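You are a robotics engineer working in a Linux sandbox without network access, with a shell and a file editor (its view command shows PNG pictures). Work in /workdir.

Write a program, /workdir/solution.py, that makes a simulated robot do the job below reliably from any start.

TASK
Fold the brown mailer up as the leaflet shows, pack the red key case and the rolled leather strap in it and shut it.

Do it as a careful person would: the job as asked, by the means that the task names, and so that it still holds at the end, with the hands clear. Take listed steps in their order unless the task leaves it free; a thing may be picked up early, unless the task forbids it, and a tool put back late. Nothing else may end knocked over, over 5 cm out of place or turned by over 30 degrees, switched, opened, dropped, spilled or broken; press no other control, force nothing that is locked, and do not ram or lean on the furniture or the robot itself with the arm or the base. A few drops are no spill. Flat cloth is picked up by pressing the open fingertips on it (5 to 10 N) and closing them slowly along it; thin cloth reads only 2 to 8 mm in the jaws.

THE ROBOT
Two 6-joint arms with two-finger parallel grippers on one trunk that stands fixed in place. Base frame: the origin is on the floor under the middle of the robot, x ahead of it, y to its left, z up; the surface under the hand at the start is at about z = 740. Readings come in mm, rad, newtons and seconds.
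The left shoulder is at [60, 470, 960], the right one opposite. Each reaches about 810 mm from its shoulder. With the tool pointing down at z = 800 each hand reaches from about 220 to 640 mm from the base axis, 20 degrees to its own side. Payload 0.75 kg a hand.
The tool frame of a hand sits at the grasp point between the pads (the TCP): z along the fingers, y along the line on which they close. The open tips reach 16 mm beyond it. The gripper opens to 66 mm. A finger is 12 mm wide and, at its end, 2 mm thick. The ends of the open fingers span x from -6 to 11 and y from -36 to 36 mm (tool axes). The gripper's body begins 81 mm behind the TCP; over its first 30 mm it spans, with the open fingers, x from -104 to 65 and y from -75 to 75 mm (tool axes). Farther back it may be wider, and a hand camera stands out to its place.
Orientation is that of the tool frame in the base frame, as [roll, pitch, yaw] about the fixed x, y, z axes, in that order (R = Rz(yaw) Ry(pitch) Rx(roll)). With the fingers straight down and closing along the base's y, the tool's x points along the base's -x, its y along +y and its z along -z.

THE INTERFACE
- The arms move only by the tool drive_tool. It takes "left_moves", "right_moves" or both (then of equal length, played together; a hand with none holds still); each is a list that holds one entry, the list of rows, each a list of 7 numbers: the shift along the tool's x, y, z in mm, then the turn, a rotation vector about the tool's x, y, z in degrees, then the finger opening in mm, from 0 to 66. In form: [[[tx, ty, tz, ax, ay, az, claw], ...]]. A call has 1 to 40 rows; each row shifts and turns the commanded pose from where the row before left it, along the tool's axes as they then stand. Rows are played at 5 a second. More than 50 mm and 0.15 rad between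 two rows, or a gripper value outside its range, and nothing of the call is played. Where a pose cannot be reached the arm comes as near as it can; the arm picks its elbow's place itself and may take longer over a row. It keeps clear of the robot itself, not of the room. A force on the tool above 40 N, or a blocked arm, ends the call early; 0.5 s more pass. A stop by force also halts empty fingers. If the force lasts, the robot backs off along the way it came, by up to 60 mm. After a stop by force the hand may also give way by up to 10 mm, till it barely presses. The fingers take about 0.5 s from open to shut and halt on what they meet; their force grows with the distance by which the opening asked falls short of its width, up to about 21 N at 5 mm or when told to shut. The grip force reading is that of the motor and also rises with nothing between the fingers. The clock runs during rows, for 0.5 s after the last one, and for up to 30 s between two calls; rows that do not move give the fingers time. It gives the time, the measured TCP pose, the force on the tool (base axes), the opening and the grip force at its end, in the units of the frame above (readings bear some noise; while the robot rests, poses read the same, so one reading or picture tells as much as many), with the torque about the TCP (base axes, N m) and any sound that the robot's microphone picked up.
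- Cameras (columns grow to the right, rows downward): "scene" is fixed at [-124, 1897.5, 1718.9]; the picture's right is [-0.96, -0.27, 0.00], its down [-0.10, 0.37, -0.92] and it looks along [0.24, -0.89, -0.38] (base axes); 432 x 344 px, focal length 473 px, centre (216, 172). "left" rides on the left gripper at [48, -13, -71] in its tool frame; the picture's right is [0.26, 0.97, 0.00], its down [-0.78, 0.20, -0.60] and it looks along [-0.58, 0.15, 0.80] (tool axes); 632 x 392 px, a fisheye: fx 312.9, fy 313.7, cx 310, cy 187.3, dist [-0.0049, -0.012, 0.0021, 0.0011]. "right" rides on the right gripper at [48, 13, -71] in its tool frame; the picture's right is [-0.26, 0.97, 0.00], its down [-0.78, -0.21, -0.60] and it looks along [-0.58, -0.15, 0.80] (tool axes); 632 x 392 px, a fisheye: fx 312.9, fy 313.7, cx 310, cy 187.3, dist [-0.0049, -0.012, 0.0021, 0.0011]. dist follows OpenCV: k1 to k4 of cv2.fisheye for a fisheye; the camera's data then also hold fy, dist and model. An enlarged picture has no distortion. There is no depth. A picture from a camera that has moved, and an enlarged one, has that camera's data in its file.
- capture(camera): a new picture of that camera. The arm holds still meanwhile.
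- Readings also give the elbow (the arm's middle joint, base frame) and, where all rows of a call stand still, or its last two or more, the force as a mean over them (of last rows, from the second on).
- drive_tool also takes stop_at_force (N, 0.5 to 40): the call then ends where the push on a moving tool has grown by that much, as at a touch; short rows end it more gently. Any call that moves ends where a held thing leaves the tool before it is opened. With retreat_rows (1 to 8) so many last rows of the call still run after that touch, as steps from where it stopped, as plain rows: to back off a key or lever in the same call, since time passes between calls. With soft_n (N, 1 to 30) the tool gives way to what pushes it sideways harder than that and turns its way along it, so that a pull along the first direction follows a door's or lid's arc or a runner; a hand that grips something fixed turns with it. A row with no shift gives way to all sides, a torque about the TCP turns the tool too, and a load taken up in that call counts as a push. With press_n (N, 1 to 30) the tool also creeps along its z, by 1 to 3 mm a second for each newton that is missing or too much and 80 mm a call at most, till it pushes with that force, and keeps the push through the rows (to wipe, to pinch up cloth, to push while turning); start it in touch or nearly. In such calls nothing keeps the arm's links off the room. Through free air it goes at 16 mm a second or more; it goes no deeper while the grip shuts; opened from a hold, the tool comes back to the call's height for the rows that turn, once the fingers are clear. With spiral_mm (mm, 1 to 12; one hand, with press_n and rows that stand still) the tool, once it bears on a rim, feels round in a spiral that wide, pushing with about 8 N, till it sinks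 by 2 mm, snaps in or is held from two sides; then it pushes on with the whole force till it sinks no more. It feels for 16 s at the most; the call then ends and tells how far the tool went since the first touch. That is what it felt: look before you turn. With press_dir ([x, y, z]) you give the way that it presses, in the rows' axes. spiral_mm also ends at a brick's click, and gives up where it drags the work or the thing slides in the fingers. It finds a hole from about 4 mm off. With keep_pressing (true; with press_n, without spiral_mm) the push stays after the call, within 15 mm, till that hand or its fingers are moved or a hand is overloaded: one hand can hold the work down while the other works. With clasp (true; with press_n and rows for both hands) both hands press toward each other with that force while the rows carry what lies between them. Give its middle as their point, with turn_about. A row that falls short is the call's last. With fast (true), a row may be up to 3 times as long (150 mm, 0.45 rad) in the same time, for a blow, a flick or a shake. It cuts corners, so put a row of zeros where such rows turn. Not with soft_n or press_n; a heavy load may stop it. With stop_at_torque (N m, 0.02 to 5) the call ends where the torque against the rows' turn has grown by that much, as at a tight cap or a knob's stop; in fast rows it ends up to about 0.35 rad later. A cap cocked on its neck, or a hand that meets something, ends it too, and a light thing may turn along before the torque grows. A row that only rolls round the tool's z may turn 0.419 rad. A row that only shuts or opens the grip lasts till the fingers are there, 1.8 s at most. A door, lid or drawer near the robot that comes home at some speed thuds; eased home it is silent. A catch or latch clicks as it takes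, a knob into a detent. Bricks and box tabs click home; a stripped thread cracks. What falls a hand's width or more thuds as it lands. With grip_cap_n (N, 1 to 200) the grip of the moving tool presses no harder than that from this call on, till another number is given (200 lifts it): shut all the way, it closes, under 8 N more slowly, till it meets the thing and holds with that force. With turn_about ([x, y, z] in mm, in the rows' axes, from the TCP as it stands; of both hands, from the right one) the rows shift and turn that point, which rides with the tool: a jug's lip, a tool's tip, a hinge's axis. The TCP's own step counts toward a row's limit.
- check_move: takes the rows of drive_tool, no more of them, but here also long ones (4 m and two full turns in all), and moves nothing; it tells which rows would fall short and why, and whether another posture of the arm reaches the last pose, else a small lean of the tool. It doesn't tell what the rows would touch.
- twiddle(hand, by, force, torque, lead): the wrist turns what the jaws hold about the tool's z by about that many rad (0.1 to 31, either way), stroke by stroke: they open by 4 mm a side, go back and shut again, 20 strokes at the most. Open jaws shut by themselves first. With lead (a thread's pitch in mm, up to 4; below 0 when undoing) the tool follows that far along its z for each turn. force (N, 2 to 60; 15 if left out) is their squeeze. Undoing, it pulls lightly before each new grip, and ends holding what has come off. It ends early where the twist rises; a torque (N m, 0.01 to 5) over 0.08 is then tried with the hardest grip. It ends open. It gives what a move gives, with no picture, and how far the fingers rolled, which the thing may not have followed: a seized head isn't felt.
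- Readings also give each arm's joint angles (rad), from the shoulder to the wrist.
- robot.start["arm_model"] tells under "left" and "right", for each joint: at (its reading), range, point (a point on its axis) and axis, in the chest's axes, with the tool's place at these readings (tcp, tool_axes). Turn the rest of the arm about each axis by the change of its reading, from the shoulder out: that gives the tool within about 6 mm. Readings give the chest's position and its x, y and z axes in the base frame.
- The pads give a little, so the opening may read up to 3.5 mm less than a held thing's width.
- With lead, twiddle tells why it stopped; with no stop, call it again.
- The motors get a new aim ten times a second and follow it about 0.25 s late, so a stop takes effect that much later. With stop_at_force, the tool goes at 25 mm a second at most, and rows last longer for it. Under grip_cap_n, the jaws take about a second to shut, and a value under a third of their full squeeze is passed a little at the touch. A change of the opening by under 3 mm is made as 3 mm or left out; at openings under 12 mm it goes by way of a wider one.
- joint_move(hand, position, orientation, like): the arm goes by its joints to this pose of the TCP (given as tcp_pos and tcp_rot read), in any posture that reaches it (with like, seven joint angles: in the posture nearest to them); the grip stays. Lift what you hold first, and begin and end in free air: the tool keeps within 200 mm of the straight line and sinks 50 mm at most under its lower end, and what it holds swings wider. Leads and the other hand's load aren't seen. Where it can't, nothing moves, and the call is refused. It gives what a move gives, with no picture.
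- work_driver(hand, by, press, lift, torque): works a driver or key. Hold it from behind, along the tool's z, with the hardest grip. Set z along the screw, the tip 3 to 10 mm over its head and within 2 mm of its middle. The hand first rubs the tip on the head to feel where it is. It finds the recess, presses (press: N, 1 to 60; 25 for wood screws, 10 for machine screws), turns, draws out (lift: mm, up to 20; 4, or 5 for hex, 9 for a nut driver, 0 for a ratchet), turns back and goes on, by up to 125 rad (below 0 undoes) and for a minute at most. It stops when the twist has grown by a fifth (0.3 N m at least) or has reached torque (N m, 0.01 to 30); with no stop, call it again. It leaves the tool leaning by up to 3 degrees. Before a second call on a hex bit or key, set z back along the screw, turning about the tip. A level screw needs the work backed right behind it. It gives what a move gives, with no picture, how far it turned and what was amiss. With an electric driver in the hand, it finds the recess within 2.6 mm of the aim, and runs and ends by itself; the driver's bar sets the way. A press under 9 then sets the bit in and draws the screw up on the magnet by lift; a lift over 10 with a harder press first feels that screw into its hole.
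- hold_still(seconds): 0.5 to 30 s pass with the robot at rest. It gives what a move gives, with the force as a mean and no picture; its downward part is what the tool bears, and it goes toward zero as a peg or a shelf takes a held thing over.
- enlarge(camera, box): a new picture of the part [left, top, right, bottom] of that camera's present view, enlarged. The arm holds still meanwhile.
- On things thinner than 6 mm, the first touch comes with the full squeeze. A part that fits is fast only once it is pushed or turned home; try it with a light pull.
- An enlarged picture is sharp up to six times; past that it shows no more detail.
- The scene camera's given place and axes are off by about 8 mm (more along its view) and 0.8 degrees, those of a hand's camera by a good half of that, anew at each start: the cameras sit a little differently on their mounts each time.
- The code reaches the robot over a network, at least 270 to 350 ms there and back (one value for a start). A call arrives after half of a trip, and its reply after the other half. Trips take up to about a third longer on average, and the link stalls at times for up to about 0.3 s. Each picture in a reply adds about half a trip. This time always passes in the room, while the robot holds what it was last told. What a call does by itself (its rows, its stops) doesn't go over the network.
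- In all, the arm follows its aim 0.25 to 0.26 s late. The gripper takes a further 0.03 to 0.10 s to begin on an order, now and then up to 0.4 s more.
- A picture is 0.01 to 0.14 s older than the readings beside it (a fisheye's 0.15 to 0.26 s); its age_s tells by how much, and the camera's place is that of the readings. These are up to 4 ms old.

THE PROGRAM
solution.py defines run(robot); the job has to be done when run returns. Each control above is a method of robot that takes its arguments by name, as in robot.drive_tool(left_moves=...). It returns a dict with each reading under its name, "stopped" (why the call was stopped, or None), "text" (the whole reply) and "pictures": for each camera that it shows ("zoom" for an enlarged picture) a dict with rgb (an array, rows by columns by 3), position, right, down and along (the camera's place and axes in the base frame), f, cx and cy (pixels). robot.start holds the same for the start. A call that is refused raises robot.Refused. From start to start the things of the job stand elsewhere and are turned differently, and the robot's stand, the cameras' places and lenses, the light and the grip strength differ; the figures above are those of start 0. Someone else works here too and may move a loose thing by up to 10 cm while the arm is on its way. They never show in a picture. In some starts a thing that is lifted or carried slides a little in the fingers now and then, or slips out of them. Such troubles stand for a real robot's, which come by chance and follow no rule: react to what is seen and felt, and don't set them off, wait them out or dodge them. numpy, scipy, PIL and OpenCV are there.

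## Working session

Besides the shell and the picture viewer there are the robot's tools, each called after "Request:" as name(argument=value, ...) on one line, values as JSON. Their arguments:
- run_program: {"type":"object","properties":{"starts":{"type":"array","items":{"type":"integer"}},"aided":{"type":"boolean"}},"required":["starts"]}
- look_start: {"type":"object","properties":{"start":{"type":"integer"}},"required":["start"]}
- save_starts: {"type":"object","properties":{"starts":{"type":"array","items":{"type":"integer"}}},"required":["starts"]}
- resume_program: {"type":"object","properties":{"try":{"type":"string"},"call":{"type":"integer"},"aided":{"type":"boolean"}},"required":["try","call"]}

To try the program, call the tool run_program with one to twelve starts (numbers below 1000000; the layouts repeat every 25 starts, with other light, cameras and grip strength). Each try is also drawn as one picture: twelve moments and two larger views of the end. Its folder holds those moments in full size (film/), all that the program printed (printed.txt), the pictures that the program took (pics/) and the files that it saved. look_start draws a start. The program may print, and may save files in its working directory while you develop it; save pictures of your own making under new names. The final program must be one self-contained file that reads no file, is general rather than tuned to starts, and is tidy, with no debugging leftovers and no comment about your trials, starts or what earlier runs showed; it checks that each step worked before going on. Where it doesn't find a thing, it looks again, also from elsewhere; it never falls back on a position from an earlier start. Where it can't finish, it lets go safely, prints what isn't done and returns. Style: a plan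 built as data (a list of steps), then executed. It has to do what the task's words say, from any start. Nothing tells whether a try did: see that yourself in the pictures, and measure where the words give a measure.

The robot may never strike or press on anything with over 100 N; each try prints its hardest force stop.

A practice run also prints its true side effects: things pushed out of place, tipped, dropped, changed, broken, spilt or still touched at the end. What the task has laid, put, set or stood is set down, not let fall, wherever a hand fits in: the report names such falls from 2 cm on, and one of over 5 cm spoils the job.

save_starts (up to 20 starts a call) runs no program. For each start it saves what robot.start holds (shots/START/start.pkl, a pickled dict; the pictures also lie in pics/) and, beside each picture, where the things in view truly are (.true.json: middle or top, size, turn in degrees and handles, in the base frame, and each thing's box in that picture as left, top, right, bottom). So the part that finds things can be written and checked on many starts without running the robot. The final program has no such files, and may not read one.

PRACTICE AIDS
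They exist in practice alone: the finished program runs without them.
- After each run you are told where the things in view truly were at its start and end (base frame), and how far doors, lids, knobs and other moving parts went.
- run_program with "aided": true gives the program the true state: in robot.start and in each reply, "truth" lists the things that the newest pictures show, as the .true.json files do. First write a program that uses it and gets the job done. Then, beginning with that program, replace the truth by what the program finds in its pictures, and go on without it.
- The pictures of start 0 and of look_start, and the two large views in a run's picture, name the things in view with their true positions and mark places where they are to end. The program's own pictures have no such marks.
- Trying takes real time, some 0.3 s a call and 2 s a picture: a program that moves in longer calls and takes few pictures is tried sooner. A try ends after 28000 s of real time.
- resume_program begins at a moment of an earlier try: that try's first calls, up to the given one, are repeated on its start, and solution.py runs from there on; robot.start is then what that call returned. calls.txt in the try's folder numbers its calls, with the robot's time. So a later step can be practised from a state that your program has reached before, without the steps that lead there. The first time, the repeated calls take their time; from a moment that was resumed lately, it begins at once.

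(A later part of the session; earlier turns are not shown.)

```bash
cd /workdir; ls; cat core.py
```

```text
core.py
dev.py
k1.py
k2.py
l1.py
loc.py
mk.sh
model.py
mont.py
old
pics
r1.py
runs
shots
solution.py
start0
vis.py
x1.py
import itertools

import cv2
import numpy as np
from scipy.optimize import least_squares
from scipy.spatial.transform import Rotation as Rot

TABLE = 740.0                      # height of the work top
HANDS = ('left', 'right')
SIDE = {'left': 1, 'right': -1}
OTHER = {'left': 'right', 'right': 'left'}
TIP = 16.0                         # the fingertips' reach beyond the TCP


class Trouble(Exception):
    """A step did not work, and could not be put right."""


# ---------------------------------------------------------------- geometry

def rx(deg):
    c, s = np.cos(np.radians(deg)), np.sin(np.radians(deg))
    return np.array([[1, 0, 0], [0, c, -s], [0, s, c]])


def ry(deg):
    c, s = np.cos(np.radians(deg)), np.sin(np.radians(deg))
    return np.array([[c, 0, s], [0, 1, 0], [-s, 0, c]])


def rz(deg):
    c, s = np.cos(np.radians(deg)), np.sin(np.radians(deg))
    return np.array([[c, -s, 0], [s, c, 0], [0, 0, 1]])


def turn(vec):
    """Rotation matrix of a rotation vector in degrees."""
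    return Rot.from_rotvec(vec, degrees=True).as_matrix()


def turn_of(R):
    """Rotation vector in degrees of a rotation matrix."""
    return Rot.from_matrix(R).as_rotvec(degrees=True)


def frame(pos=(0, 0, 0), R=np.eye(3)):
    T = np.eye(4)
    T[:3, :3], T[:3, 3] = R, pos
    return T


def inv(T):
    return frame(-T[:3, :3].T @ T[:3, 3], T[:3, :3].T)


def carry(T, points):
    return np.asarray(points, float) @ T[:3, :3].T + T[:3, 3]


def between(A, B, t):
    return frame(A[:3, 3] + t * (B[:3, 3] - A[:3, 3]), A[:3, :3] @ turn(t * turn_of(A[:3, :3].T @ B[:3, :3])))


def heading(T):
    return np.degrees(np.arctan2(T[1, 0], T[0, 0]))


def wrap(deg, period=360):
    return (deg + period / 2) % period - period / 2


def aim(azimuth, tilt, spin=0):
    """Tool axes: fingers tilted from straight down towards an azimuth; spin 0 has the hand camera underneath."""
    return rz(azimuth) @ ry(-tilt) @ rz(spin) @ np.diag([-1.0, 1.0, -1.0])


# ---------------------------------------------------------------- the arms

class Arm:
    """One arm: its kinematics, the errors of its readings and the pose that it was last told.

    All poses are those of the point between the fingertips, with the tool's axes."""
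    FLANGE = np.array([[0.0, 0, 1], [0, 1, 0], [-1, 0, 0]])
    MOTORS = np.eye(6) + np.outer(np.eye(6)[2], np.eye(6)[1])       # the forearm dips with the upper arm's lean

    def __init__(self, hand, start):
        self.hand = hand
        model = start['arm_model'][hand]
        points = np.array(model['point'], float)
        self.shoulder = points[1] + start['chest position']
        self.upper = np.linalg.norm(points[3] - points[1])
        self.fore = np.linalg.norm(points[5] - points[3])
        self.wrist = np.linalg.norm(model['tcp'] - points[5]) + TIP
        self.offsets = np.zeros(6)          # true joint angles less read ones, degrees
        self.shift = np.zeros(3)            # true place of the shoulder less the read one
        self.mount = np.zeros(6)            # the camera's shift (mm) and turn (degrees) on its mount
        axes = Rot.from_matrix(np.array(model['tool_axes']).T).as_matrix()
        self.told = frame(np.add(model['tcp'], start['chest position']) + TIP * axes[:, 2], axes)
        self.joints = self.solve(self.told, self.posture(start))
        self.drift = np.zeros(6)            # which way each motor last turned, -1 to 1
        self.trim = np.zeros(6)             # what has to be added to the motors' aim to get them there
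        self.aimed = self.joints
        self.goal = self.told
        self.width = float(start[hand + '_width'])

    def read(self, reply):
        R = Rot.from_euler('xyz', reply[self.hand + '_tcp_rot']).as_matrix()
        return frame(reply[self.hand + '_tcp_pos'] + TIP * R[:, 2], R)

    def posture(self, reply):
        j = np.degrees(reply[self.hand + '_joint angles'])
        return np.array([0, 0, 0, -SIDE[self.hand] * j[4], j[5], -SIDE[self.hand] * j[6]])

    def place(self, q):
        """Pose at joint angles: waist, upper arm's lean, forearm's dip, and the wrist's roll, pitch and roll."""
        waist = rz(q[0])
        fore = waist @ ry(q[2])
        R = fore @ rx(q[3]) @ ry(q[4]) @ rx(q[5]) @ self.FLANGE
        return frame(self.shoulder + self.upper * (waist @ ry(q[1]))[:, 2] + self.fore * fore[:, 0]
                     + self.wrist * R[:, 2], R)

    def stretch(self, T):
        return np.linalg.norm(T[:3, 3] - self.wrist * T[:3, 2] - self.shoulder)

    def solve(self, T, near):
        """Joint angles at a pose, in the wrist posture nearest to the given angles."""
        w = T[:3, 3] - self.wrist * T[:3, 2] - self.shoulder
        a, b = self.upper, self.fore
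        d = min(np.linalg.norm(w), a + b - 1e-3)
        waist = np.degrees(np.arctan2(w[1], w[0]))
        rise = np.degrees(np.arctan2(w[2], np.hypot(w[0], w[1])))
        lean = 90 - rise - np.degrees(np.arccos((a * a + d * d - b * b) / (2 * a * d)))
        dip = np.degrees(np.arccos((b * b + d * d - a * a) / (2 * b * d))) - rise
        M = (rz(waist) @ ry(dip)).T @ T[:3, :3] @ self.FLANGE.T
        roll, pitch, spin = np.degrees([np.arctan2(M[1, 0], -M[2, 0]), np.arccos(np.clip(M[0, 0], -1, 1)),
                                        np.arctan2(M[0, 1], M[0, 2])])
        both = [np.array([waist, lean, dip, roll, pitch, spin]),
                np.array([waist, lean, dip, roll + 180, -pitch, spin + 180])]
        for q in both:
            q[3:] = near[3:] + wrap(q[3:] - near[3:])
        return min(both, key=lambda q: np.abs(q - near)[3:].sum())

    @staticmethod
    def margin(q):
        """By how many degrees joint angles lie within the arm's ranges, short of a straight elbow."""
        elbow = 90 + q[2] - q[1]
        return min(79 - q[1], elbow - 16, 160 - elbow, 174 - abs(q[3]), q[4] + 102, 123 - q[4], 174 - abs(q[5]))

    def true(self, T):
        """Where the hand truly is when it reads T."""
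        return frame(self.shift) @ self.place(self.solve(T, self.joints) + self.offsets)

    def reach(self, T, near):
        """The joint readings at which the hand truly is at T."""
        return self.solve(frame(-self.shift) @ T, near + self.offsets) - self.offsets

    def posture_for(self, poses):
        """The joint readings at the first of these poses from which the arm gets through all of them most easily."""
        choices = []
        for near in itertools.product([0], [0], [0], (-120, 0, 120), (-60, 60), (-120, 0, 120)):
            way = [self.reach(poses[0], np.array(near, float))]
            for A, B in zip(poses, poses[1:]):
                for t in (0.33, 0.67, 1):
                    way.append(self.reach(between(A, B, t), way[-1]))
            flips = way[0][4] * self.joints[4] < 0
            choices.append((20 * min(5, *map(self.margin, way)) - np.abs(way[0] - self.joints)[3:].sum() / 4 - 20 * flips, way[0]))
        return max(choices, key=lambda c: c[0])[1]

    def swing(self, start, end, t):
        """Joint readings part of the way between two sets: the wrist turns evenly, and the fingertips go straight."""
        q = start + t * (end - start)
        tip = (1 - t) * self.place(start)[:3, 3] + t * self.place(end)[:3, 3]
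        for _ in range(6):
            here = self.place(q)[:3, 3]
            rates = np.column_stack([self.place(q + step)[:3, 3] - here for step in np.eye(6)[:3]])
            q[:3] += np.clip(np.linalg.solve(rates, tip - here), -10, 10)
        return q

    def small_step(self, p, q):
        step = inv(self.place(p)) @ self.place(q)
        return np.linalg.norm(step[:3, 3]) < 36 and np.linalg.norm(turn_of(step[:3, :3])) < 7 and np.abs(q - p).max() < 12

    def row_to(self, joints, width):
        """The row that takes the arm to these readings, against its sag and its friction."""
        T = self.place(joints)
        lever = np.linalg.norm((T[:3, 3] - 150 * T[:3, 2] - self.shoulder)[:2])
        forearm = lever - self.upper * np.sin(np.radians(joints[1]))
        outward = T[:2, 2] @ rz(joints[0])[:2, 0]
        sag = np.array([0, 0.0017 * (lever - 430), 0.0021 * (forearm - 250), 0, -0.46 * outward, 0])
        slack = np.array([0.15, 0.16 + 0.0013 * lever, 0.4, 0.14, 0.14, 0.14])
        aimed = joints + self.MOTORS @ (self.trim - sag)
        self.drift = np.clip(self.drift + np.linalg.solve(self.MOTORS, aimed - self.aimed) / 0.1, -1, 1)
        told = self.place(aimed + self.MOTORS @ (slack * self.drift))
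        back = frame((0, 0, -TIP))
        step = inv(self.told @ back) @ told @ back
        self.told, self.aimed, self.joints, self.width = told, aimed, joints, float(width)
        return [*map(float, step[:3, 3]), *map(float, turn_of(step[:3, :3])), self.width]


class Rig:
    """The robot, driven by true poses."""

    def __init__(self, robot):
        self.robot = robot
        self.reply = robot.start
        self.arms = {h: Arm(h, robot.start) for h in HANDS}

    def where(self, hand):
        arm = self.arms[hand]
        return arm.true(arm.read(self.reply))

    def follow(self, paths, step=25.0, settle=1):
        """Takes the hands along their paths, lists of (pose, opening) that are played together."""
        stops = {h: [(self.arms[h].joints, self.arms[h].width)] for h in paths}
        last = {h: self.arms[h].goal for h in paths}
        for k in range(max(map(len, paths.values()))):
            legs = {h: (last[h], *path[min(k, len(path) - 1)]) for h, path in paths.items()}
            n = max(max(1, np.linalg.norm((B - A)[:3, 3]) / step,
                        np.linalg.norm(turn_of(A[:3, :3].T @ B[:3, :3])) / min(6.5, step / 2)) for A, B, _ in legs.values())
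            n = int(np.ceil(n - 1e-6))
            for h, (A, B, width) in legs.items():
                for i in range(1, n + 1):
                    stops[h].append((self.arms[h].reach(between(A, B, i / n), stops[h][-1][0]), width))
                last[h] = B
        self.play({h: s[1:] for h, s in stops.items()}, settle)

    def travel(self, paths):
        """Takes the hands straight to the start of their paths, in a posture that suits the whole of them."""
        ends = {h: self.arms[h].posture_for([T for T, _ in path]) for h, path in paths.items()}
        for n in (1, 2, 4, 6, 9, 13, 18, 25, 34, 46, 62, 85):
            ways = {h: [self.arms[h].swing(self.arms[h].joints, end, i / n) for i in range(n + 1)] for h, end in ends.items()}
            if all(self.arms[h].small_step(p, q) for h, way in ways.items() for p, q in zip(way, way[1:])):
                break
        self.play({h: [(q, paths[h][0][1]) for q in way[1:]] for h, way in ways.items()}, 1)

    def play(self, stops, settle):
        """Drives the arms through lists of (joint readings, opening)."""
        for h, way in stops.items():
            for joints, _ in way:
                if Arm.margin(joints) < 0:
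                    raise Trouble('the %s hand cannot reach %s, joints %s' % (h, self.arms[h].place(joints)[:3, 3].round(), joints.round()))
        rows = {}
        for h, way in stops.items():
            arm = self.arms[h]
            rows[h] = [arm.row_to(*stop) for stop in way]
            rows[h] += [[0.0] * 6 + [arm.width]] * settle
            arm.goal = frame(arm.shift) @ arm.place(arm.joints + arm.offsets)
        for k in range(0, len(rows[h]), 40):
            self.reply = self.robot.drive_tool(**{h + '_moves': [r[k:k + 40]] for h, r in rows.items()})
            if self.reply['stopped'] or 'out of reach' in self.reply['text']:
                for h in rows:
                    self.resync(h)
                raise Trouble('the arm was stopped: %s' % (self.reply['stopped'] or 'out of reach'))

    def learn(self, hands, gain=0.4):
        """Takes note of how far hands that stand in free air are off their goal."""
        for h in hands:
            arm = self.arms[h]
            miss = np.linalg.solve(arm.MOTORS, arm.joints - arm.solve(arm.read(self.reply), arm.joints))
            if abs(arm.joints[4]) < 25:
                miss[3] = miss[5] = 0
            arm.trim = np.clip(arm.trim + gain * miss, -1.5, 1.5)

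    def true_up(self, *hands):
        """Corrects hands that stand in free air until they read their goal."""
        for _ in range(3):
            off = [h for h in hands if np.linalg.norm((self.where(h) - self.arms[h].goal)[:3, 3]) > 1.5]
            self.learn(off, 0.7)
            if off:
                self.follow({h: [(self.arms[h].goal, self.arms[h].width)] for h in off})

    def resync(self, hand):
        arm = self.arms[hand]
        arm.told = arm.read(self.reply)
        arm.aimed = arm.joints = arm.solve(arm.told, arm.posture(self.reply))
        arm.goal, arm.drift = arm.true(arm.told), np.zeros(6)

    def picture(self, hand):
        return View(self.robot.capture(camera=hand)['pictures'][hand], self.arms[hand])
```

```bash
cd /workdir; cat model.py; cat x1.py; cat dev.py; cat mk.sh
```

```text
# ---------------------------------------------------------------- the mailer

def mirrored(outline):
    return outline + [(u, -v) for u, v in outline[::-1]]


def blank():
    """The panels of the flat blank: parent, a point of the crease, the way outward from it, and the outline (u, v)."""
    panels = {'floor': (None, (0, 0), (1, 0), mirrored([(-54, 88.3), (54, 88.3)])),
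              'front': ('floor', (-54, 0), (-1, 0), mirrored([(-106, 0.1), (-109.2, 7.8), (-117, 11), (-117, 86), (-54, 86)])),
              'back': ('floor', (54, 0), (1, 0), mirrored([(54, 86), (117.1, 86)])),
              'lid': ('back', (117.1, 0), (1, 0), mirrored([(117.1, 78), (222.5, 78)])),
              'flap': ('lid', (221.4, 0), (1, 0), mirrored([(221.4, 72.5), (259, 72.5), (266.7, 71), (273.1, 66.6),
                                                          (277.5, 60.2), (279, 52.5)]))}
    ear = [(57.5, 85), (57.5, 131), (61, 135), (99.5, 135), (113, 110), (115.5, 85)]
    halves = {'front ear': ('front', 85, [(-u, v) for u, v in ear]),
              'back ear': ('back', 85, ear),
              'wing': ('lid', 77.3, [(119.5, 77.3), (123, 92), (126, 98), (137, 112), (150, 123), (165, 131.5),
                                     (197, 131.5), (215.5, 77.3)]),
              'outer': ('floor', 88.3, [(-55.3, 88.3), (-55.3, 152.5), (55.3, 152.5), (55.3, 88.3)]),
              'top': ('outer', 151.3, [(-51, 151.3), (-51, 158.1), (51, 158.1), (51, 151.3)]),
              'inner': ('top', 158.1, [(-51, 158.1), (-48.5, 219.8), (48.5, 219.8), (51, 158.1)])}
    for hand, s in SIDE.items():
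        for name, (parent, crease, outline) in halves.items():
            parent = hand + ' ' + parent if parent in halves else parent
            panels[hand + ' ' + name] = (parent, (0, s * crease), (0, s), [(u, s * v) for u, v in outline])
    return panels


PANELS = blank()
CARD = 3.0                         # the card's thickness


def folded(angles):
    """Where each panel of the flat blank goes, in the mailer's frame, at these crease angles."""
    moved = {'floor': np.eye(4)}
    for name, (parent, crease, outward, _) in list(PANELS.items())[1:]:
        pivot = frame((*crease, CARD / 2))
        bend = frame(R=turn(angles.get(name, 0) * np.array([outward[1], -outward[0], 0])))
        moved[name] = moved[parent] @ pivot @ bend @ inv(pivot)
    return moved
def hold(L,h,at=(0,-55),R=aim(90,24,0),w=36):
    P=lambda z:L.P(h,(*at,z),R,w)
    L.travel(**{h:[P(90),P(-7)]}); L.go(**{h:[P(12)]}); L.go(8,**{h:[P(-7)]})
def unhold(L,h,at=(0,-55),R=aim(90,24,0),w=36):
    L.go(**{h:[L.P(h,(*at,15),R,w),L.P(h,(at[0],at[1]-20,90),R,w),L.P(h,(at[0],at[1]-110,120),R,w)]})
def ear_lift(L,h,u,top=86):
    Q=lambda r,a,z=0:L.P(h,(u,-85-r*cs(a),z+r*sn(a)),aim(90,12,-90*np.sign(u)),30,-np.sign(u))
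    L.travel(**{h:[Q(60,0,70),Q(40,90)]}); L.go(**{h:[Q(56,0,5)]}); L.rig.true_up(h); L.go(4,**{h:[Q(54,0,-1),Q(35,0,-1)]})
    L.go(8,**{h:[Q(50-o,a,1) for a,o in ((0,15),(15,15),(30,13),(45,9),(60,6),(75,5),(top,6))]}); L.say('lift',0,h[0])
    L.go(**{h:[Q(50,70),Q(62,55),Q(75,55,40),Q(130,20,90)]}); L.say('rel')
def ears_up(L,u):
    for h in HANDS:
        hold(L,OTHER[h],(u,-50)); L.track()
        ear_lift(L,h,u)
        unhold(L,OTHER[h],(u,-50)); L.track()
def pinch(L,h,wall,th,ph,w=0,out=0,lead=0,r=44,s=16,psi=22,sp=90,shift=(0,0,0)):
    k=1 if wall=='back' else -1
    on=lambda t:frame(shift)@folded({wall:t,'right %s ear'%wall:ph})['right %s ear'%wall]
    R=on(th+lead)[:3,:3]@aim(90+k*psi,90,sp*k)
    return L.P(h,carry(on(th),[k*(54+r),-85-s,1.5])-out*R[:,2],R,w)
def script1(L):
    ears_up(L,80); L.say('ears',1); L.save('ears')
def wall_roll(L,wall='back',top=156,end=90):
    B=lambda *a,**k:{h:[pinch(L,h,wall,*x,sp=-90,**k) for x in a] for h in HANDS}
    ph=lambda t:np.interp(t,(15,60,90,120,150,170),(44,25,0,-22,-36,-42))
    L.track()
    L.travel(**B((0,44,22,90,15),*[(t,ph(t)) for t in np.linspace(17,top,9)])); L.go(**B((0,44,22,45,15))); L.rig.true_up(*HANDS); L.go(10,**B((0,44,22,0,15))); L.say('in',0,'lr')
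    L.go(settle=4,**B((8,44,0,0,7))); L.say('pinch',0,'lr')
    for a,b in ((8,90),(90,140),(140,top)):
        L.go(14,**B(*[(t,ph(t)) for t in np.linspace(a,b,6)[1:]])); L.say('th%d'%b,b==top,'lr')
    L.go(14,**B(*[(t,ph(t)) for t in np.linspace(top,end,6)[1:]])); L.say('back',0,'lr')
    L.go(settle=3,**B((end,0,30))); L.go(**B((end,0,30,70))); L.say('off',1); L.save(wall)
def clamp(L,h,v=35,z=34,w=0,out=0,u=-54):
    R=aim(90,30,180); return L.P(h,np.array([u,-v,z])-out*R[:,2],R,w)
def hold_front(L,h):
    L.track(); L.travel(**{h:[clamp(L,h,w=40,out=100),clamp(L,h)]}); L.go(**{h:[clamp(L,h,w=40,out=50,u=-57)]}); L.rig.true_up(h)
    L.go(12,**{h:[clamp(L,h,w=40,u=-57)]}); L.go(settle=4,**{h:[clamp(L,h)]}); L.go(**{h:[clamp(L,h,z=31)]}); L.say('clamp',0,h[0]); L.track()
def free_front(L,h):
    L.go(**{h:[clamp(L,h)]}); L.go(settle=3,**{h:[clamp(L,h,w=30,u=-55)]}); L.go(**{h:[clamp(L,h,w=30,u=-55,out=60),clamp(L,h,w=30,u=-55,out=130,v=90)]}); L.say('free'); L.track()
def jaws(L,h,k,a,b,v,z=44,tilt=70):
    return L.P(h,(k*(54+(a+b)/2),-85-v,z),aim(90,tilt,0),a-b)
def ear_fold(L,h,wall):
    k=1 if wall=='back' else -1
    J=lambda *a:jaws(L,h,k,*a)
    L.travel(**{h:[J(20,20,95,60),J(0,0,-23)]}); L.go(**{h:[J(20,20,70)]}); L.rig.true_up(h); L.go(15,**{h:[J(20,20,34)]}); L.say('behind',0,h[0])
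    L.go(8,**{h:[J(14,5,35),J(13,-10,34),J(13,-22,26),J(13,-28,14),J(12,-29,0)]}); L.say('90',1,h[0])
    L.go(8,**{h:[J(8,-28,-12),J(4,-22,-20),J(2,-12,-23)]}); L.go(settle=4,**{h:[J(-1.5,-1.5,-23)]}); L.say('squeeze',1,h[0])
    L.go(8,**{h:[J(2,-12,-23),J(3,-26,-20),J(3,-32,-8),J(4,-32,10)]}); L.go(**{h:[J(4,-32,60),J(4,-32,95,70)]}); L.say('out')
def script3(L):
    ears_up(L,-80); L.say('ears',1); L.save('fears'); wall_roll(L,'front')
def script4(L):
    for h in ('right','left'):
        hold_front(L,OTHER[h])
        for wall in ('back','front'): ear_fold(L,h,wall); L.track()
        L.save(h+'ears')
        free_front(L,OTHER[h])

import pickle, time, os, json
np.set_printoptions(precision=1, suppress=True, linewidth=220)
SHORT = lambda n: n.replace('brown mailer ', '').replace('right ', 'R').replace('left ', 'L').replace(' wall', '').replace(' ear', 'E').replace('lid wing', 'wing').replace('wall top', 'top').replace('tuck ', '')
class Spy:
    def __init__(s, robot, n=0):
        s._r, s.n, s.start, s.Refused, s.truth = robot, n, robot.start, robot.Refused, robot.start.get('truth')
    def __getattr__(s, k):
        f = getattr(s._r, k)
        def g(**a):
            r = f(**a); s.n += 1; s.truth = r.get('truth', s.truth)
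            odd = [l for l in r['text'].split('\n') if not l.startswith(('t:', 'left_', 'right_', 'chest', 'left joints', 'right joints', 'taken')) and 'times; it has' not in l and l.strip()]
            if odd: print('  TEXT', s.n, odd)
            return r
        return g
def tbox(rig):
    T = {t['name']: t for t in rig.robot.truth or []}
    return T
def tell(rig, tag='', box=None, hands=HANDS):
    T = tbox(rig); m = T.get('brown mailer')
    s = '[%d %.0fs] %s ' % (rig.robot.n, rig.reply['t'], tag)
    if m and box is not None: s += 'box %s %s t%s ' % (m['centre'], m['yaw'] + 90, m['tilt'])
    s += ' '.join('%s=%d' % (SHORT(k), round(T[k]['now'])) for k in sorted(T) if 'now' in T[k] and abs(T[k]['now']) > .5)
    for wall, part in (('back', 'back ear'), ('front', 'front ear'), ('lid', 'lid wing')):
        for k, t in T.items():
            if k.endswith(part) and box is not None:
                ax = box[:3, :3].T @ np.array(t['axis']) * (1 if 'left' in k else -1)
                a = np.degrees(np.arctan2(ax[2], -ax[0]) if wall != 'front' else np.arctan2(-ax[2], ax[0])); a = np.degrees(np.arctan2(ax[2] * (-1 if wall == 'front' else 1), ax[0]))
                if abs(a) > 1: s += ' %s~%d' % (wall, round(a))
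                break
    for h in hands:
        W = rig.where(h); g = rig.arms[h].goal; B = inv(box) if box is not None else np.eye(4)
        s += ' | %s tip %s err %s F %s w %s' % (h[0], carry(B, W[:3, 3]), B[:3, :3] @ (W - g)[:3, 3], B[:3, :3] @ rig.reply[h + '_ft_force'], rig.reply[h + '_width'])
    print(s)
def snap(rig, P=None, half=170):
    c = rig.scene; P = np.array(P if P is not None else (370, 0, 790.)); d = P - c['position']
    q = np.array([c['cx'] + c['f'] * (d @ c['right']) / (d @ c['along']), c['cy'] + c['f'] * (d @ c['down']) / (d @ c['along'])]); s = half * c['f'] / np.linalg.norm(d)
    return rig.robot.enlarge(camera='scene', box=[int(max(0, q[0] - s * 1.25)), int(max(0, q[1] - s)), int(min(432, q[0] + s * 1.25)), int(min(344, q[1] + s))])
def save(rig, tag, **extra):
    d = dict(arms={h: dict(a.__dict__) for h, a in rig.arms.items()}, n=rig.robot.n, scene=rig.scene, reply={k: v for k, v in rig.reply.items() if k != 'pictures'}, extra=extra)
    pickle.dump(d, open('st_%s.pkl' % tag, 'wb')); print('saved', tag, 'at call', rig.robot.n)
def fresh(robot):
    rig = Rig(Spy(robot)); rig.scene = {k: v for k, v in robot.start['pictures']['scene'].items() if k != 'rgb'}
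    return rig
def load(robot, path):
    d = pickle.load(open('/workdir/runs/' + path, 'rb'))
    rig = Rig.__new__(Rig); rig.robot = Spy(robot, d['n']); rig.reply = d['reply']; rig.scene = d['scene']; rig.arms = {}
    for h in HANDS:
        rig.arms[h] = Arm.__new__(Arm); rig.arms[h].drift = np.zeros(6); rig.arms[h].trim = np.zeros(6); rig.arms[h].__dict__.update(d['arms'][h])
    return rig, d['extra']
def truebox(rig, box0=None, first=None):
    """box pose from truth, in the calibrated gauge"""
    T = tbox(rig); m = T['brown mailer']
    ax = [np.array(t['axis']) * (1 if 'left' in k else -1) for k, t in T.items() if k.endswith('outer wall')]
    yaw = m['yaw'] + 90
    return frame([*m['centre'][:2], 740], rz(yaw))
class Lab:
    """experiment helper: poses in the box frame (right-hand conventions, mirrored for left), box tracked from truth"""
    def __init__(s, rig, box, G=None):
        s.rig, s.box = rig, box
        s.G = G if G is not None else frame(box[:3, 3] - truebox(rig)[:3, 3])
    def P(s, h, p, R, w=0, finger=0, on=np.eye(4)):
        T = on @ frame(np.array(p) - finger * R[:, 1] * w / 2, R); M = np.diag([1., -SIDE[h], 1, 1])
        return (s.box @ M @ T @ M, w)
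    def track(s): s.box = s.G @ truebox(s.rig)
    def say(s, tag, pic=0, q=''):
        if pic: snap(s.rig, carry(s.box, (20, 0, 50)), 170)
        tell(s.rig, tag, s.box, [h for h in HANDS if h[0] in q])
    def go(s, step=25, settle=1, **paths): s.rig.follow(paths, step=step, settle=settle)
    def travel(s, **p): s.rig.travel(p)
    def save(s, tag, **k): save(s.rig, tag, box=s.box, G=s.G, **k)
    def ang(s, n):
        for k, t in tbox(s.rig).items():
            if SHORT(k) == n: return t['now']
def cs(a): return np.cos(np.radians(a))
def sn(a): return np.sin(np.radians(a))
def ang(rig, short):
    for k, t in tbox(rig).items():
        if SHORT(k) == short: return t['now']
def tipzoom(rig, hand, y=0, half=55):
    X = carry(inv(camera_mount(hand)), (0, y, 0)); r = np.hypot(X[0], X[1]); a = np.arctan2(r, X[2])
    c = np.array([310 + 313 * X[0] * a / r, 187 + 313 * X[1] * a / r])
    return rig.robot.enlarge(camera=hand, box=[int(c[0] - half), int(c[1] - half * .65), int(c[0] + half), int(c[1] + half * .65)])
#!/bin/bash
cd /workdir; cat core.py model.py vis.py dev.py "$@" > solution.py; python3 -c "import solution"
```

```bash
cd /workdir; cat vis.py; cat r1.py; cat l1.py; cat mont.py
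```

```text
# ---------------------------------------------------------------- pictures

def camera_mount(hand):
    s = SIDE[hand]
    right, along = np.array([0.2564 * s, 0.9666, 0]), np.array([-0.5767, 0.153 * s, 0.8025])
    R = Rot.from_matrix(np.column_stack([right, np.cross(along, right), along])).as_matrix()
    return frame((48, -12.7 * s, -71.3 - TIP), R)


class View:
    """A picture of a hand camera."""

    def __init__(self, picture, arm):
        self.lens = picture
        self.arm = arm
        axes = np.column_stack([picture[k] for k in ('right', 'down', 'along')])
        read = frame(picture['position'], Rot.from_matrix(axes).as_matrix()) @ inv(camera_mount(arm.hand))
        self.joints = arm.solve(read, arm.joints)
        self.rgb = cv2.GaussianBlur(picture['rgb'].astype(np.float32), (0, 0), 0.7)
        self.light = self.rgb.mean(-1)
        dark = cv2.morphologyEx((self.light < 58).astype(np.uint8), cv2.MORPH_OPEN, np.ones((5, 5)))
        self.hidden = cv2.dilate(dark, np.ones((5, 5))) > 0
        self.warm = np.where(self.hidden, np.nan, self.rgb[..., 0] - self.rgb[..., 2])
        self.card = np.clip((self.warm / (self.light + 10) - 0.1) * 6, -1, 1)
        self.mount = camera_mount(arm.hand)

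    def pose(self, errors=None):
        """The camera's true pose, given the arm's errors."""
        e = np.r_[self.arm.offsets, self.arm.shift, self.arm.mount] if errors is None else errors
        return frame(e[6:9]) @ self.arm.place(self.joints + e[:6]) @ self.mount @ frame(e[9:12], turn(e[12:]))

    def pixels(self, X):
        """Projects points given in the camera's frame."""
        c = self.lens
        r = np.hypot(X[..., 0], X[..., 1]) + 1e-9
        a = np.arctan2(r, X[..., 2])
        s = a * np.polyval([*c['dist'][::-1], 1], a * a) / r
        return np.stack([c['cx'] + c['f'] * X[..., 0] * s, c['cy'] + c['fy'] * X[..., 1] * s], -1)


def sample(image, pixels):
    flat = pixels.reshape(-1, pixels.shape[-2], 2).astype(np.float32)
    out = cv2.remap(image, flat[..., 0], flat[..., 1], cv2.INTER_LINEAR, borderValue=[np.nan] * 3)
    return out.reshape(pixels.shape[:-1] + image.shape[2:])


def look_pose(hand, target, distance, R):
    """The hand's pose, with axes R, that shows the target just above the fingertips in its picture."""
    mount = camera_mount(hand)
    ray = mount[:3, :3] @ [0, -0.2, 0.98]
    return frame(target - R @ (mount[:3, 3] + distance * ray), R)


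# ---------------------------------------------------------------- the flat blank

RIM = [[(-106, 0), (-107.5, 5.5), (-111.5, 9.5), (-117, 11), (-117, 86), (-115.5, 86), (-113, 110), (-99.5, 135),
        (-61, 135)],
       [(-55.3, 137), (-55.3, 152.5), (-51, 152.5), (-48.5, 219.8), (-39, 219.8)], [(-18, 219.8), (18, 219.8)],
       [(39, 219.8), (48.5, 219.8), (51, 152.5), (55.3, 152.5), (55.3, 137)],
       [(61, 135), (99.5, 135), (113, 110), (115, 92)],
       [(123, 92), (126, 98), (137, 112), (150, 123), (165, 131.5), (197, 131.5), (215.5, 78), (222.5, 78),
        (222.5, 72.5), (259, 72.5), (266.7, 71), (273.1, 66.6), (277.5, 60.2), (279, 52.5), (279, 0)]]


def rim_points():
    points, normals = [], []
    for line in RIM:
        for a, b in zip(np.array(line[:-1], float), np.array(line[1:], float)):
            length = np.linalg.norm(b - a)
            n, t = max(1, int(length / 5)), (b - a) / length
            for p in a + np.outer((np.arange(n) + 0.5) / n, b - a):
                for s in (1, -1):
                    points.append([p[0], s * p[1], 3])
                    normals.append([-t[1], s * t[0], 0])
    return np.array(points), np.array(normals)


RIM_POINTS, RIM_NORMALS = rim_points()


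def rim_score(view, T, margin):
    """How well the blank at pose(s) T in the camera's frame has card just inside its rim and none outside."""
    def at(points):
        return sample(view.card, view.pixels(np.einsum('...ij,pj->...pi', T[..., :3, :3], points) + T[..., None, :3, 3]))
    inside = at(RIM_POINTS - margin * RIM_NORMALS)
    return np.nansum(inside - at(RIM_POINTS + margin * RIM_NORMALS), -1) + 0.3 * np.nansum(inside, -1)


def search_blank(view):
    """The blank's rough pose in the base frame."""
    eye = inv(view.pose())
    best = frame((350, -50, TABLE))
    for reach, stride, swing, notch, margin in ((190, 15, 72, 8, 14), (20, 5, 8, 2, 7)):
        shifts = np.arange(-reach, reach + 1, stride)
        found = []
        for yaw in heading(best) + np.arange(-swing, swing + 1, notch):
            poses = np.array([frame(best[:3, 3] + (x, y, 0), rz(yaw)) for x in shifts for y in shifts])
            scores = rim_score(view, eye @ poses, margin)
            found.append((scores.max(), poses[scores.argmax()]))
        best = max(found, key=lambda f: f[0])[1]
    return best


def fit_blank(view, guess, swing):
    """The flat blank's pose in the camera's frame, from its rim; None if the picture doesn't show it."""
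    T = inv(view.pose()) @ guess
    angles = np.arange(-swing, swing + 0.1)
    poses = np.array([frame(R=turn((a, b, c))) @ T for a in angles for b in angles for c in (-swing / 2, 0, swing / 2)])
    T = poses[rim_score(view, poses, 4).argmax()]
    along = np.cross(RIM_NORMALS, [0, 0, 1])
    for radius in (14, 10, 6, 4, 3, 3):
        here = view.pixels(carry(T, RIM_POINTS))
        normal = (view.pixels(carry(T, RIM_POINTS + along)) - here) @ [[0, 1], [-1, 0]]
        outward = view.pixels(carry(T, RIM_POINTS + RIM_NORMALS)) - here
        normal *= (np.sign((normal * outward).sum(1)) / np.linalg.norm(normal, axis=1))[:, None]
        spots = np.arange(-radius - 1, radius + 1.1, 0.5)
        profile = sample(view.warm, here[:, None] + spots[None, :, None] * normal[:, None])
        drop, spots = profile[:, :-4] - profile[:, 4:], spots[2:-2]
        seen = ~np.isnan(drop).any(1)
        drop = np.nan_to_num(drop)
        weight = np.clip(drop - 0.6 * drop.max(1)[:, None], 0, None) * (abs(spots - spots[drop.argmax(1)][:, None]) < 2.1)
        edge = here + ((weight @ spots) / (weight.sum(1) + 1e-9))[:, None] * normal
        good = seen & (drop.max(1) > 8)
        if good.sum() < 40:
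            return None

        def misses(x):
            moved = frame(x[:3], turn(x[3:] / 5)) @ T
            return ((view.pixels(carry(moved, RIM_POINTS[good])) - edge[good]) * normal[good]).sum(1)
        fit = least_squares(misses, np.zeros(6), loss='cauchy', f_scale=max(0.6, radius / 6))
        T = frame(fit.x[:3], turn(fit.x[3:] / 5)) @ T
    return T if (abs(fit.fun) < 1).sum() > max(40, 0.7 * seen.sum()) else None


def calibrate(arms, sightings, box):
    """Fits the arms' errors and the blank's pose to sightings (view, blank in the camera's frame)."""
    spread = np.array([0.7, 0.7, 0.7, 3, 3, 3, 8, 4, 4, 4, 4, 4, 0.4, 0.4, 0.4])

    def unpack(x):
        return (frame(box[:3, 3] + (x[0], x[1], 0), rz(heading(box) + x[2])),
                {h: x[3 + 15 * k:18 + 15 * k] for k, h in enumerate(HANDS)})

    def misses(x):
        pose, errors = unpack(x)
        out = [errors[h] / spread for h in HANDS]
        for view, seen in sightings:
            model = inv(view.pose(errors[view.arm.hand])) @ pose
            middle = carry(inv(seen), (0, 0, 0.8 * np.linalg.norm(seen[:3, 3])))
            out += [(carry(model, middle) - carry(seen, middle)) / 0.5, turn_of(model[:3, :3] @ seen[:3, :3].T) / 0.15]
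        return np.concatenate(out)
    x = np.concatenate([np.zeros(3)] + [np.r_[arms[h].offsets, arms[h].shift, arms[h].mount] for h in HANDS])
    fit = least_squares(misses, x, loss='soft_l1', f_scale=3)
    pose, errors = unpack(fit.x)
    for h in HANDS:
        arms[h].offsets, arms[h].shift, arms[h].mount = np.split(errors[h], [6, 9])
        arms[h].goal = arms[h].true(arms[h].place(arms[h].joints))
    return pose, np.sqrt(np.mean(fit.fun[30:] ** 2))


# Views of the blank: azimuth from the arm's own, tilt, spin, distance, and the point looked at (u, v to the hand's side)
SURVEY = [(0, 0, 0, 300, (50, 30)), (0, 5, 75, 260, (50, 60)), (0, 30, 80, 240, (60, 60)), (35, 30, 60, 230, (60, 60)),
          (30, 25, -10, 230, (20, 50)), (0, 28, -70, 230, (40, 60)), (-35, 30, -70, 240, (40, 60)),
          (0, -5, -50, 230, (40, 110))]


def park_pose(hand):
    return frame((300, 300 * SIDE[hand], 950), aim(-40 * SIDE[hand], 0))


def survey(rig):
    """Finds the blank and learns the arms' errors from pictures of it."""
    rig.follow({h: [(park_pose(h), 66)] for h in HANDS}, step=40)
    box, sightings = frame((350, -100, TABLE)), []
    for hand in ('right', 'left'):
        arm, s = rig.arms[hand], SIDE[hand]
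        for k, (azimuth, tilt, spin, distance, (u, v)) in enumerate(SURVEY):
            target = carry(box, (u, s * v, 0))
            own = np.degrees(np.arctan2(*(target - arm.shoulder)[1::-1]))
            pose = look_pose(hand, target, distance, aim(own - s * azimuth, tilt, s * spin))
            while arm.stretch(pose) > 585:
                pose[:2, 3] -= 5 * rz(own)[:2, 0]
            rig.follow({hand: [(pose, 66)]}, step=40, settle=2)
            rig.learn([hand])
            view = rig.picture(hand)
            seen = fit_blank(view, search_blank(view) if k == 0 else box, 4 if k == 0 else 7)
            if seen is not None:
                sightings.append((view, seen))
                box, misfit = calibrate(rig.arms, sightings, box)
            else:
                print('no fit', hand, k)
        rig.follow({hand: [(park_pose(hand), 66)]}, step=40)
    print('box', box[:3, 3], heading(box), 'misfit', misfit)
    for h in HANDS:
        print(h, rig.arms[h].offsets, rig.arms[h].shift, rig.arms[h].mount)
    return box, sightings
def run(robot):
    rig,ex=load(robot,'017_start13/st_drag.pkl'); L=Lab(rig,ex['box'],ex['G']); L.track()
    try: script1(L); script2(L)
    except Trouble as e: print('TROUBLE',e); L.say('trouble',1,'lr')
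exec(open('loc.py').read()); exec(open('x1.py').read())
S=Local(frame((420,-25,740)),angles=dict(back=85))
try: L=Lab(S); script3(L); script4(L)
finally: S.draw(((300,25),),cols=4,size=300)
import sys,cv2,numpy as np
def mont(out,files,cols=3,w=None):
    ims=[cv2.imread(f) if isinstance(f,str) else f for f in files]
    if w: ims=[cv2.resize(i,(w,int(i.shape[0]*w/i.shape[1])),interpolation=cv2.INTER_CUBIC if w>i.shape[1] else cv2.INTER_AREA) for i in ims]
    for i,f in zip(ims,files):
        if isinstance(f,str): cv2.putText(i,f.split('/')[-1][:-4],(3,14),0,0.5,(0,255,255),1)
    H=max(i.shape[0] for i in ims); W=max(i.shape[1] for i in ims)
    rows=(len(ims)+cols-1)//cols
    M=np.zeros((rows*H,cols*W,3),np.uint8)
    for k,i in enumerate(ims): M[k//cols*H:k//cols*H+i.shape[0],k%cols*W:k%cols*W+i.shape[1]]=i
    cv2.imwrite(out,M)
if __name__=='__main__':
    mont(sys.argv[1],sys.argv[4:],int(sys.argv[2]),int(sys.argv[3]))
```

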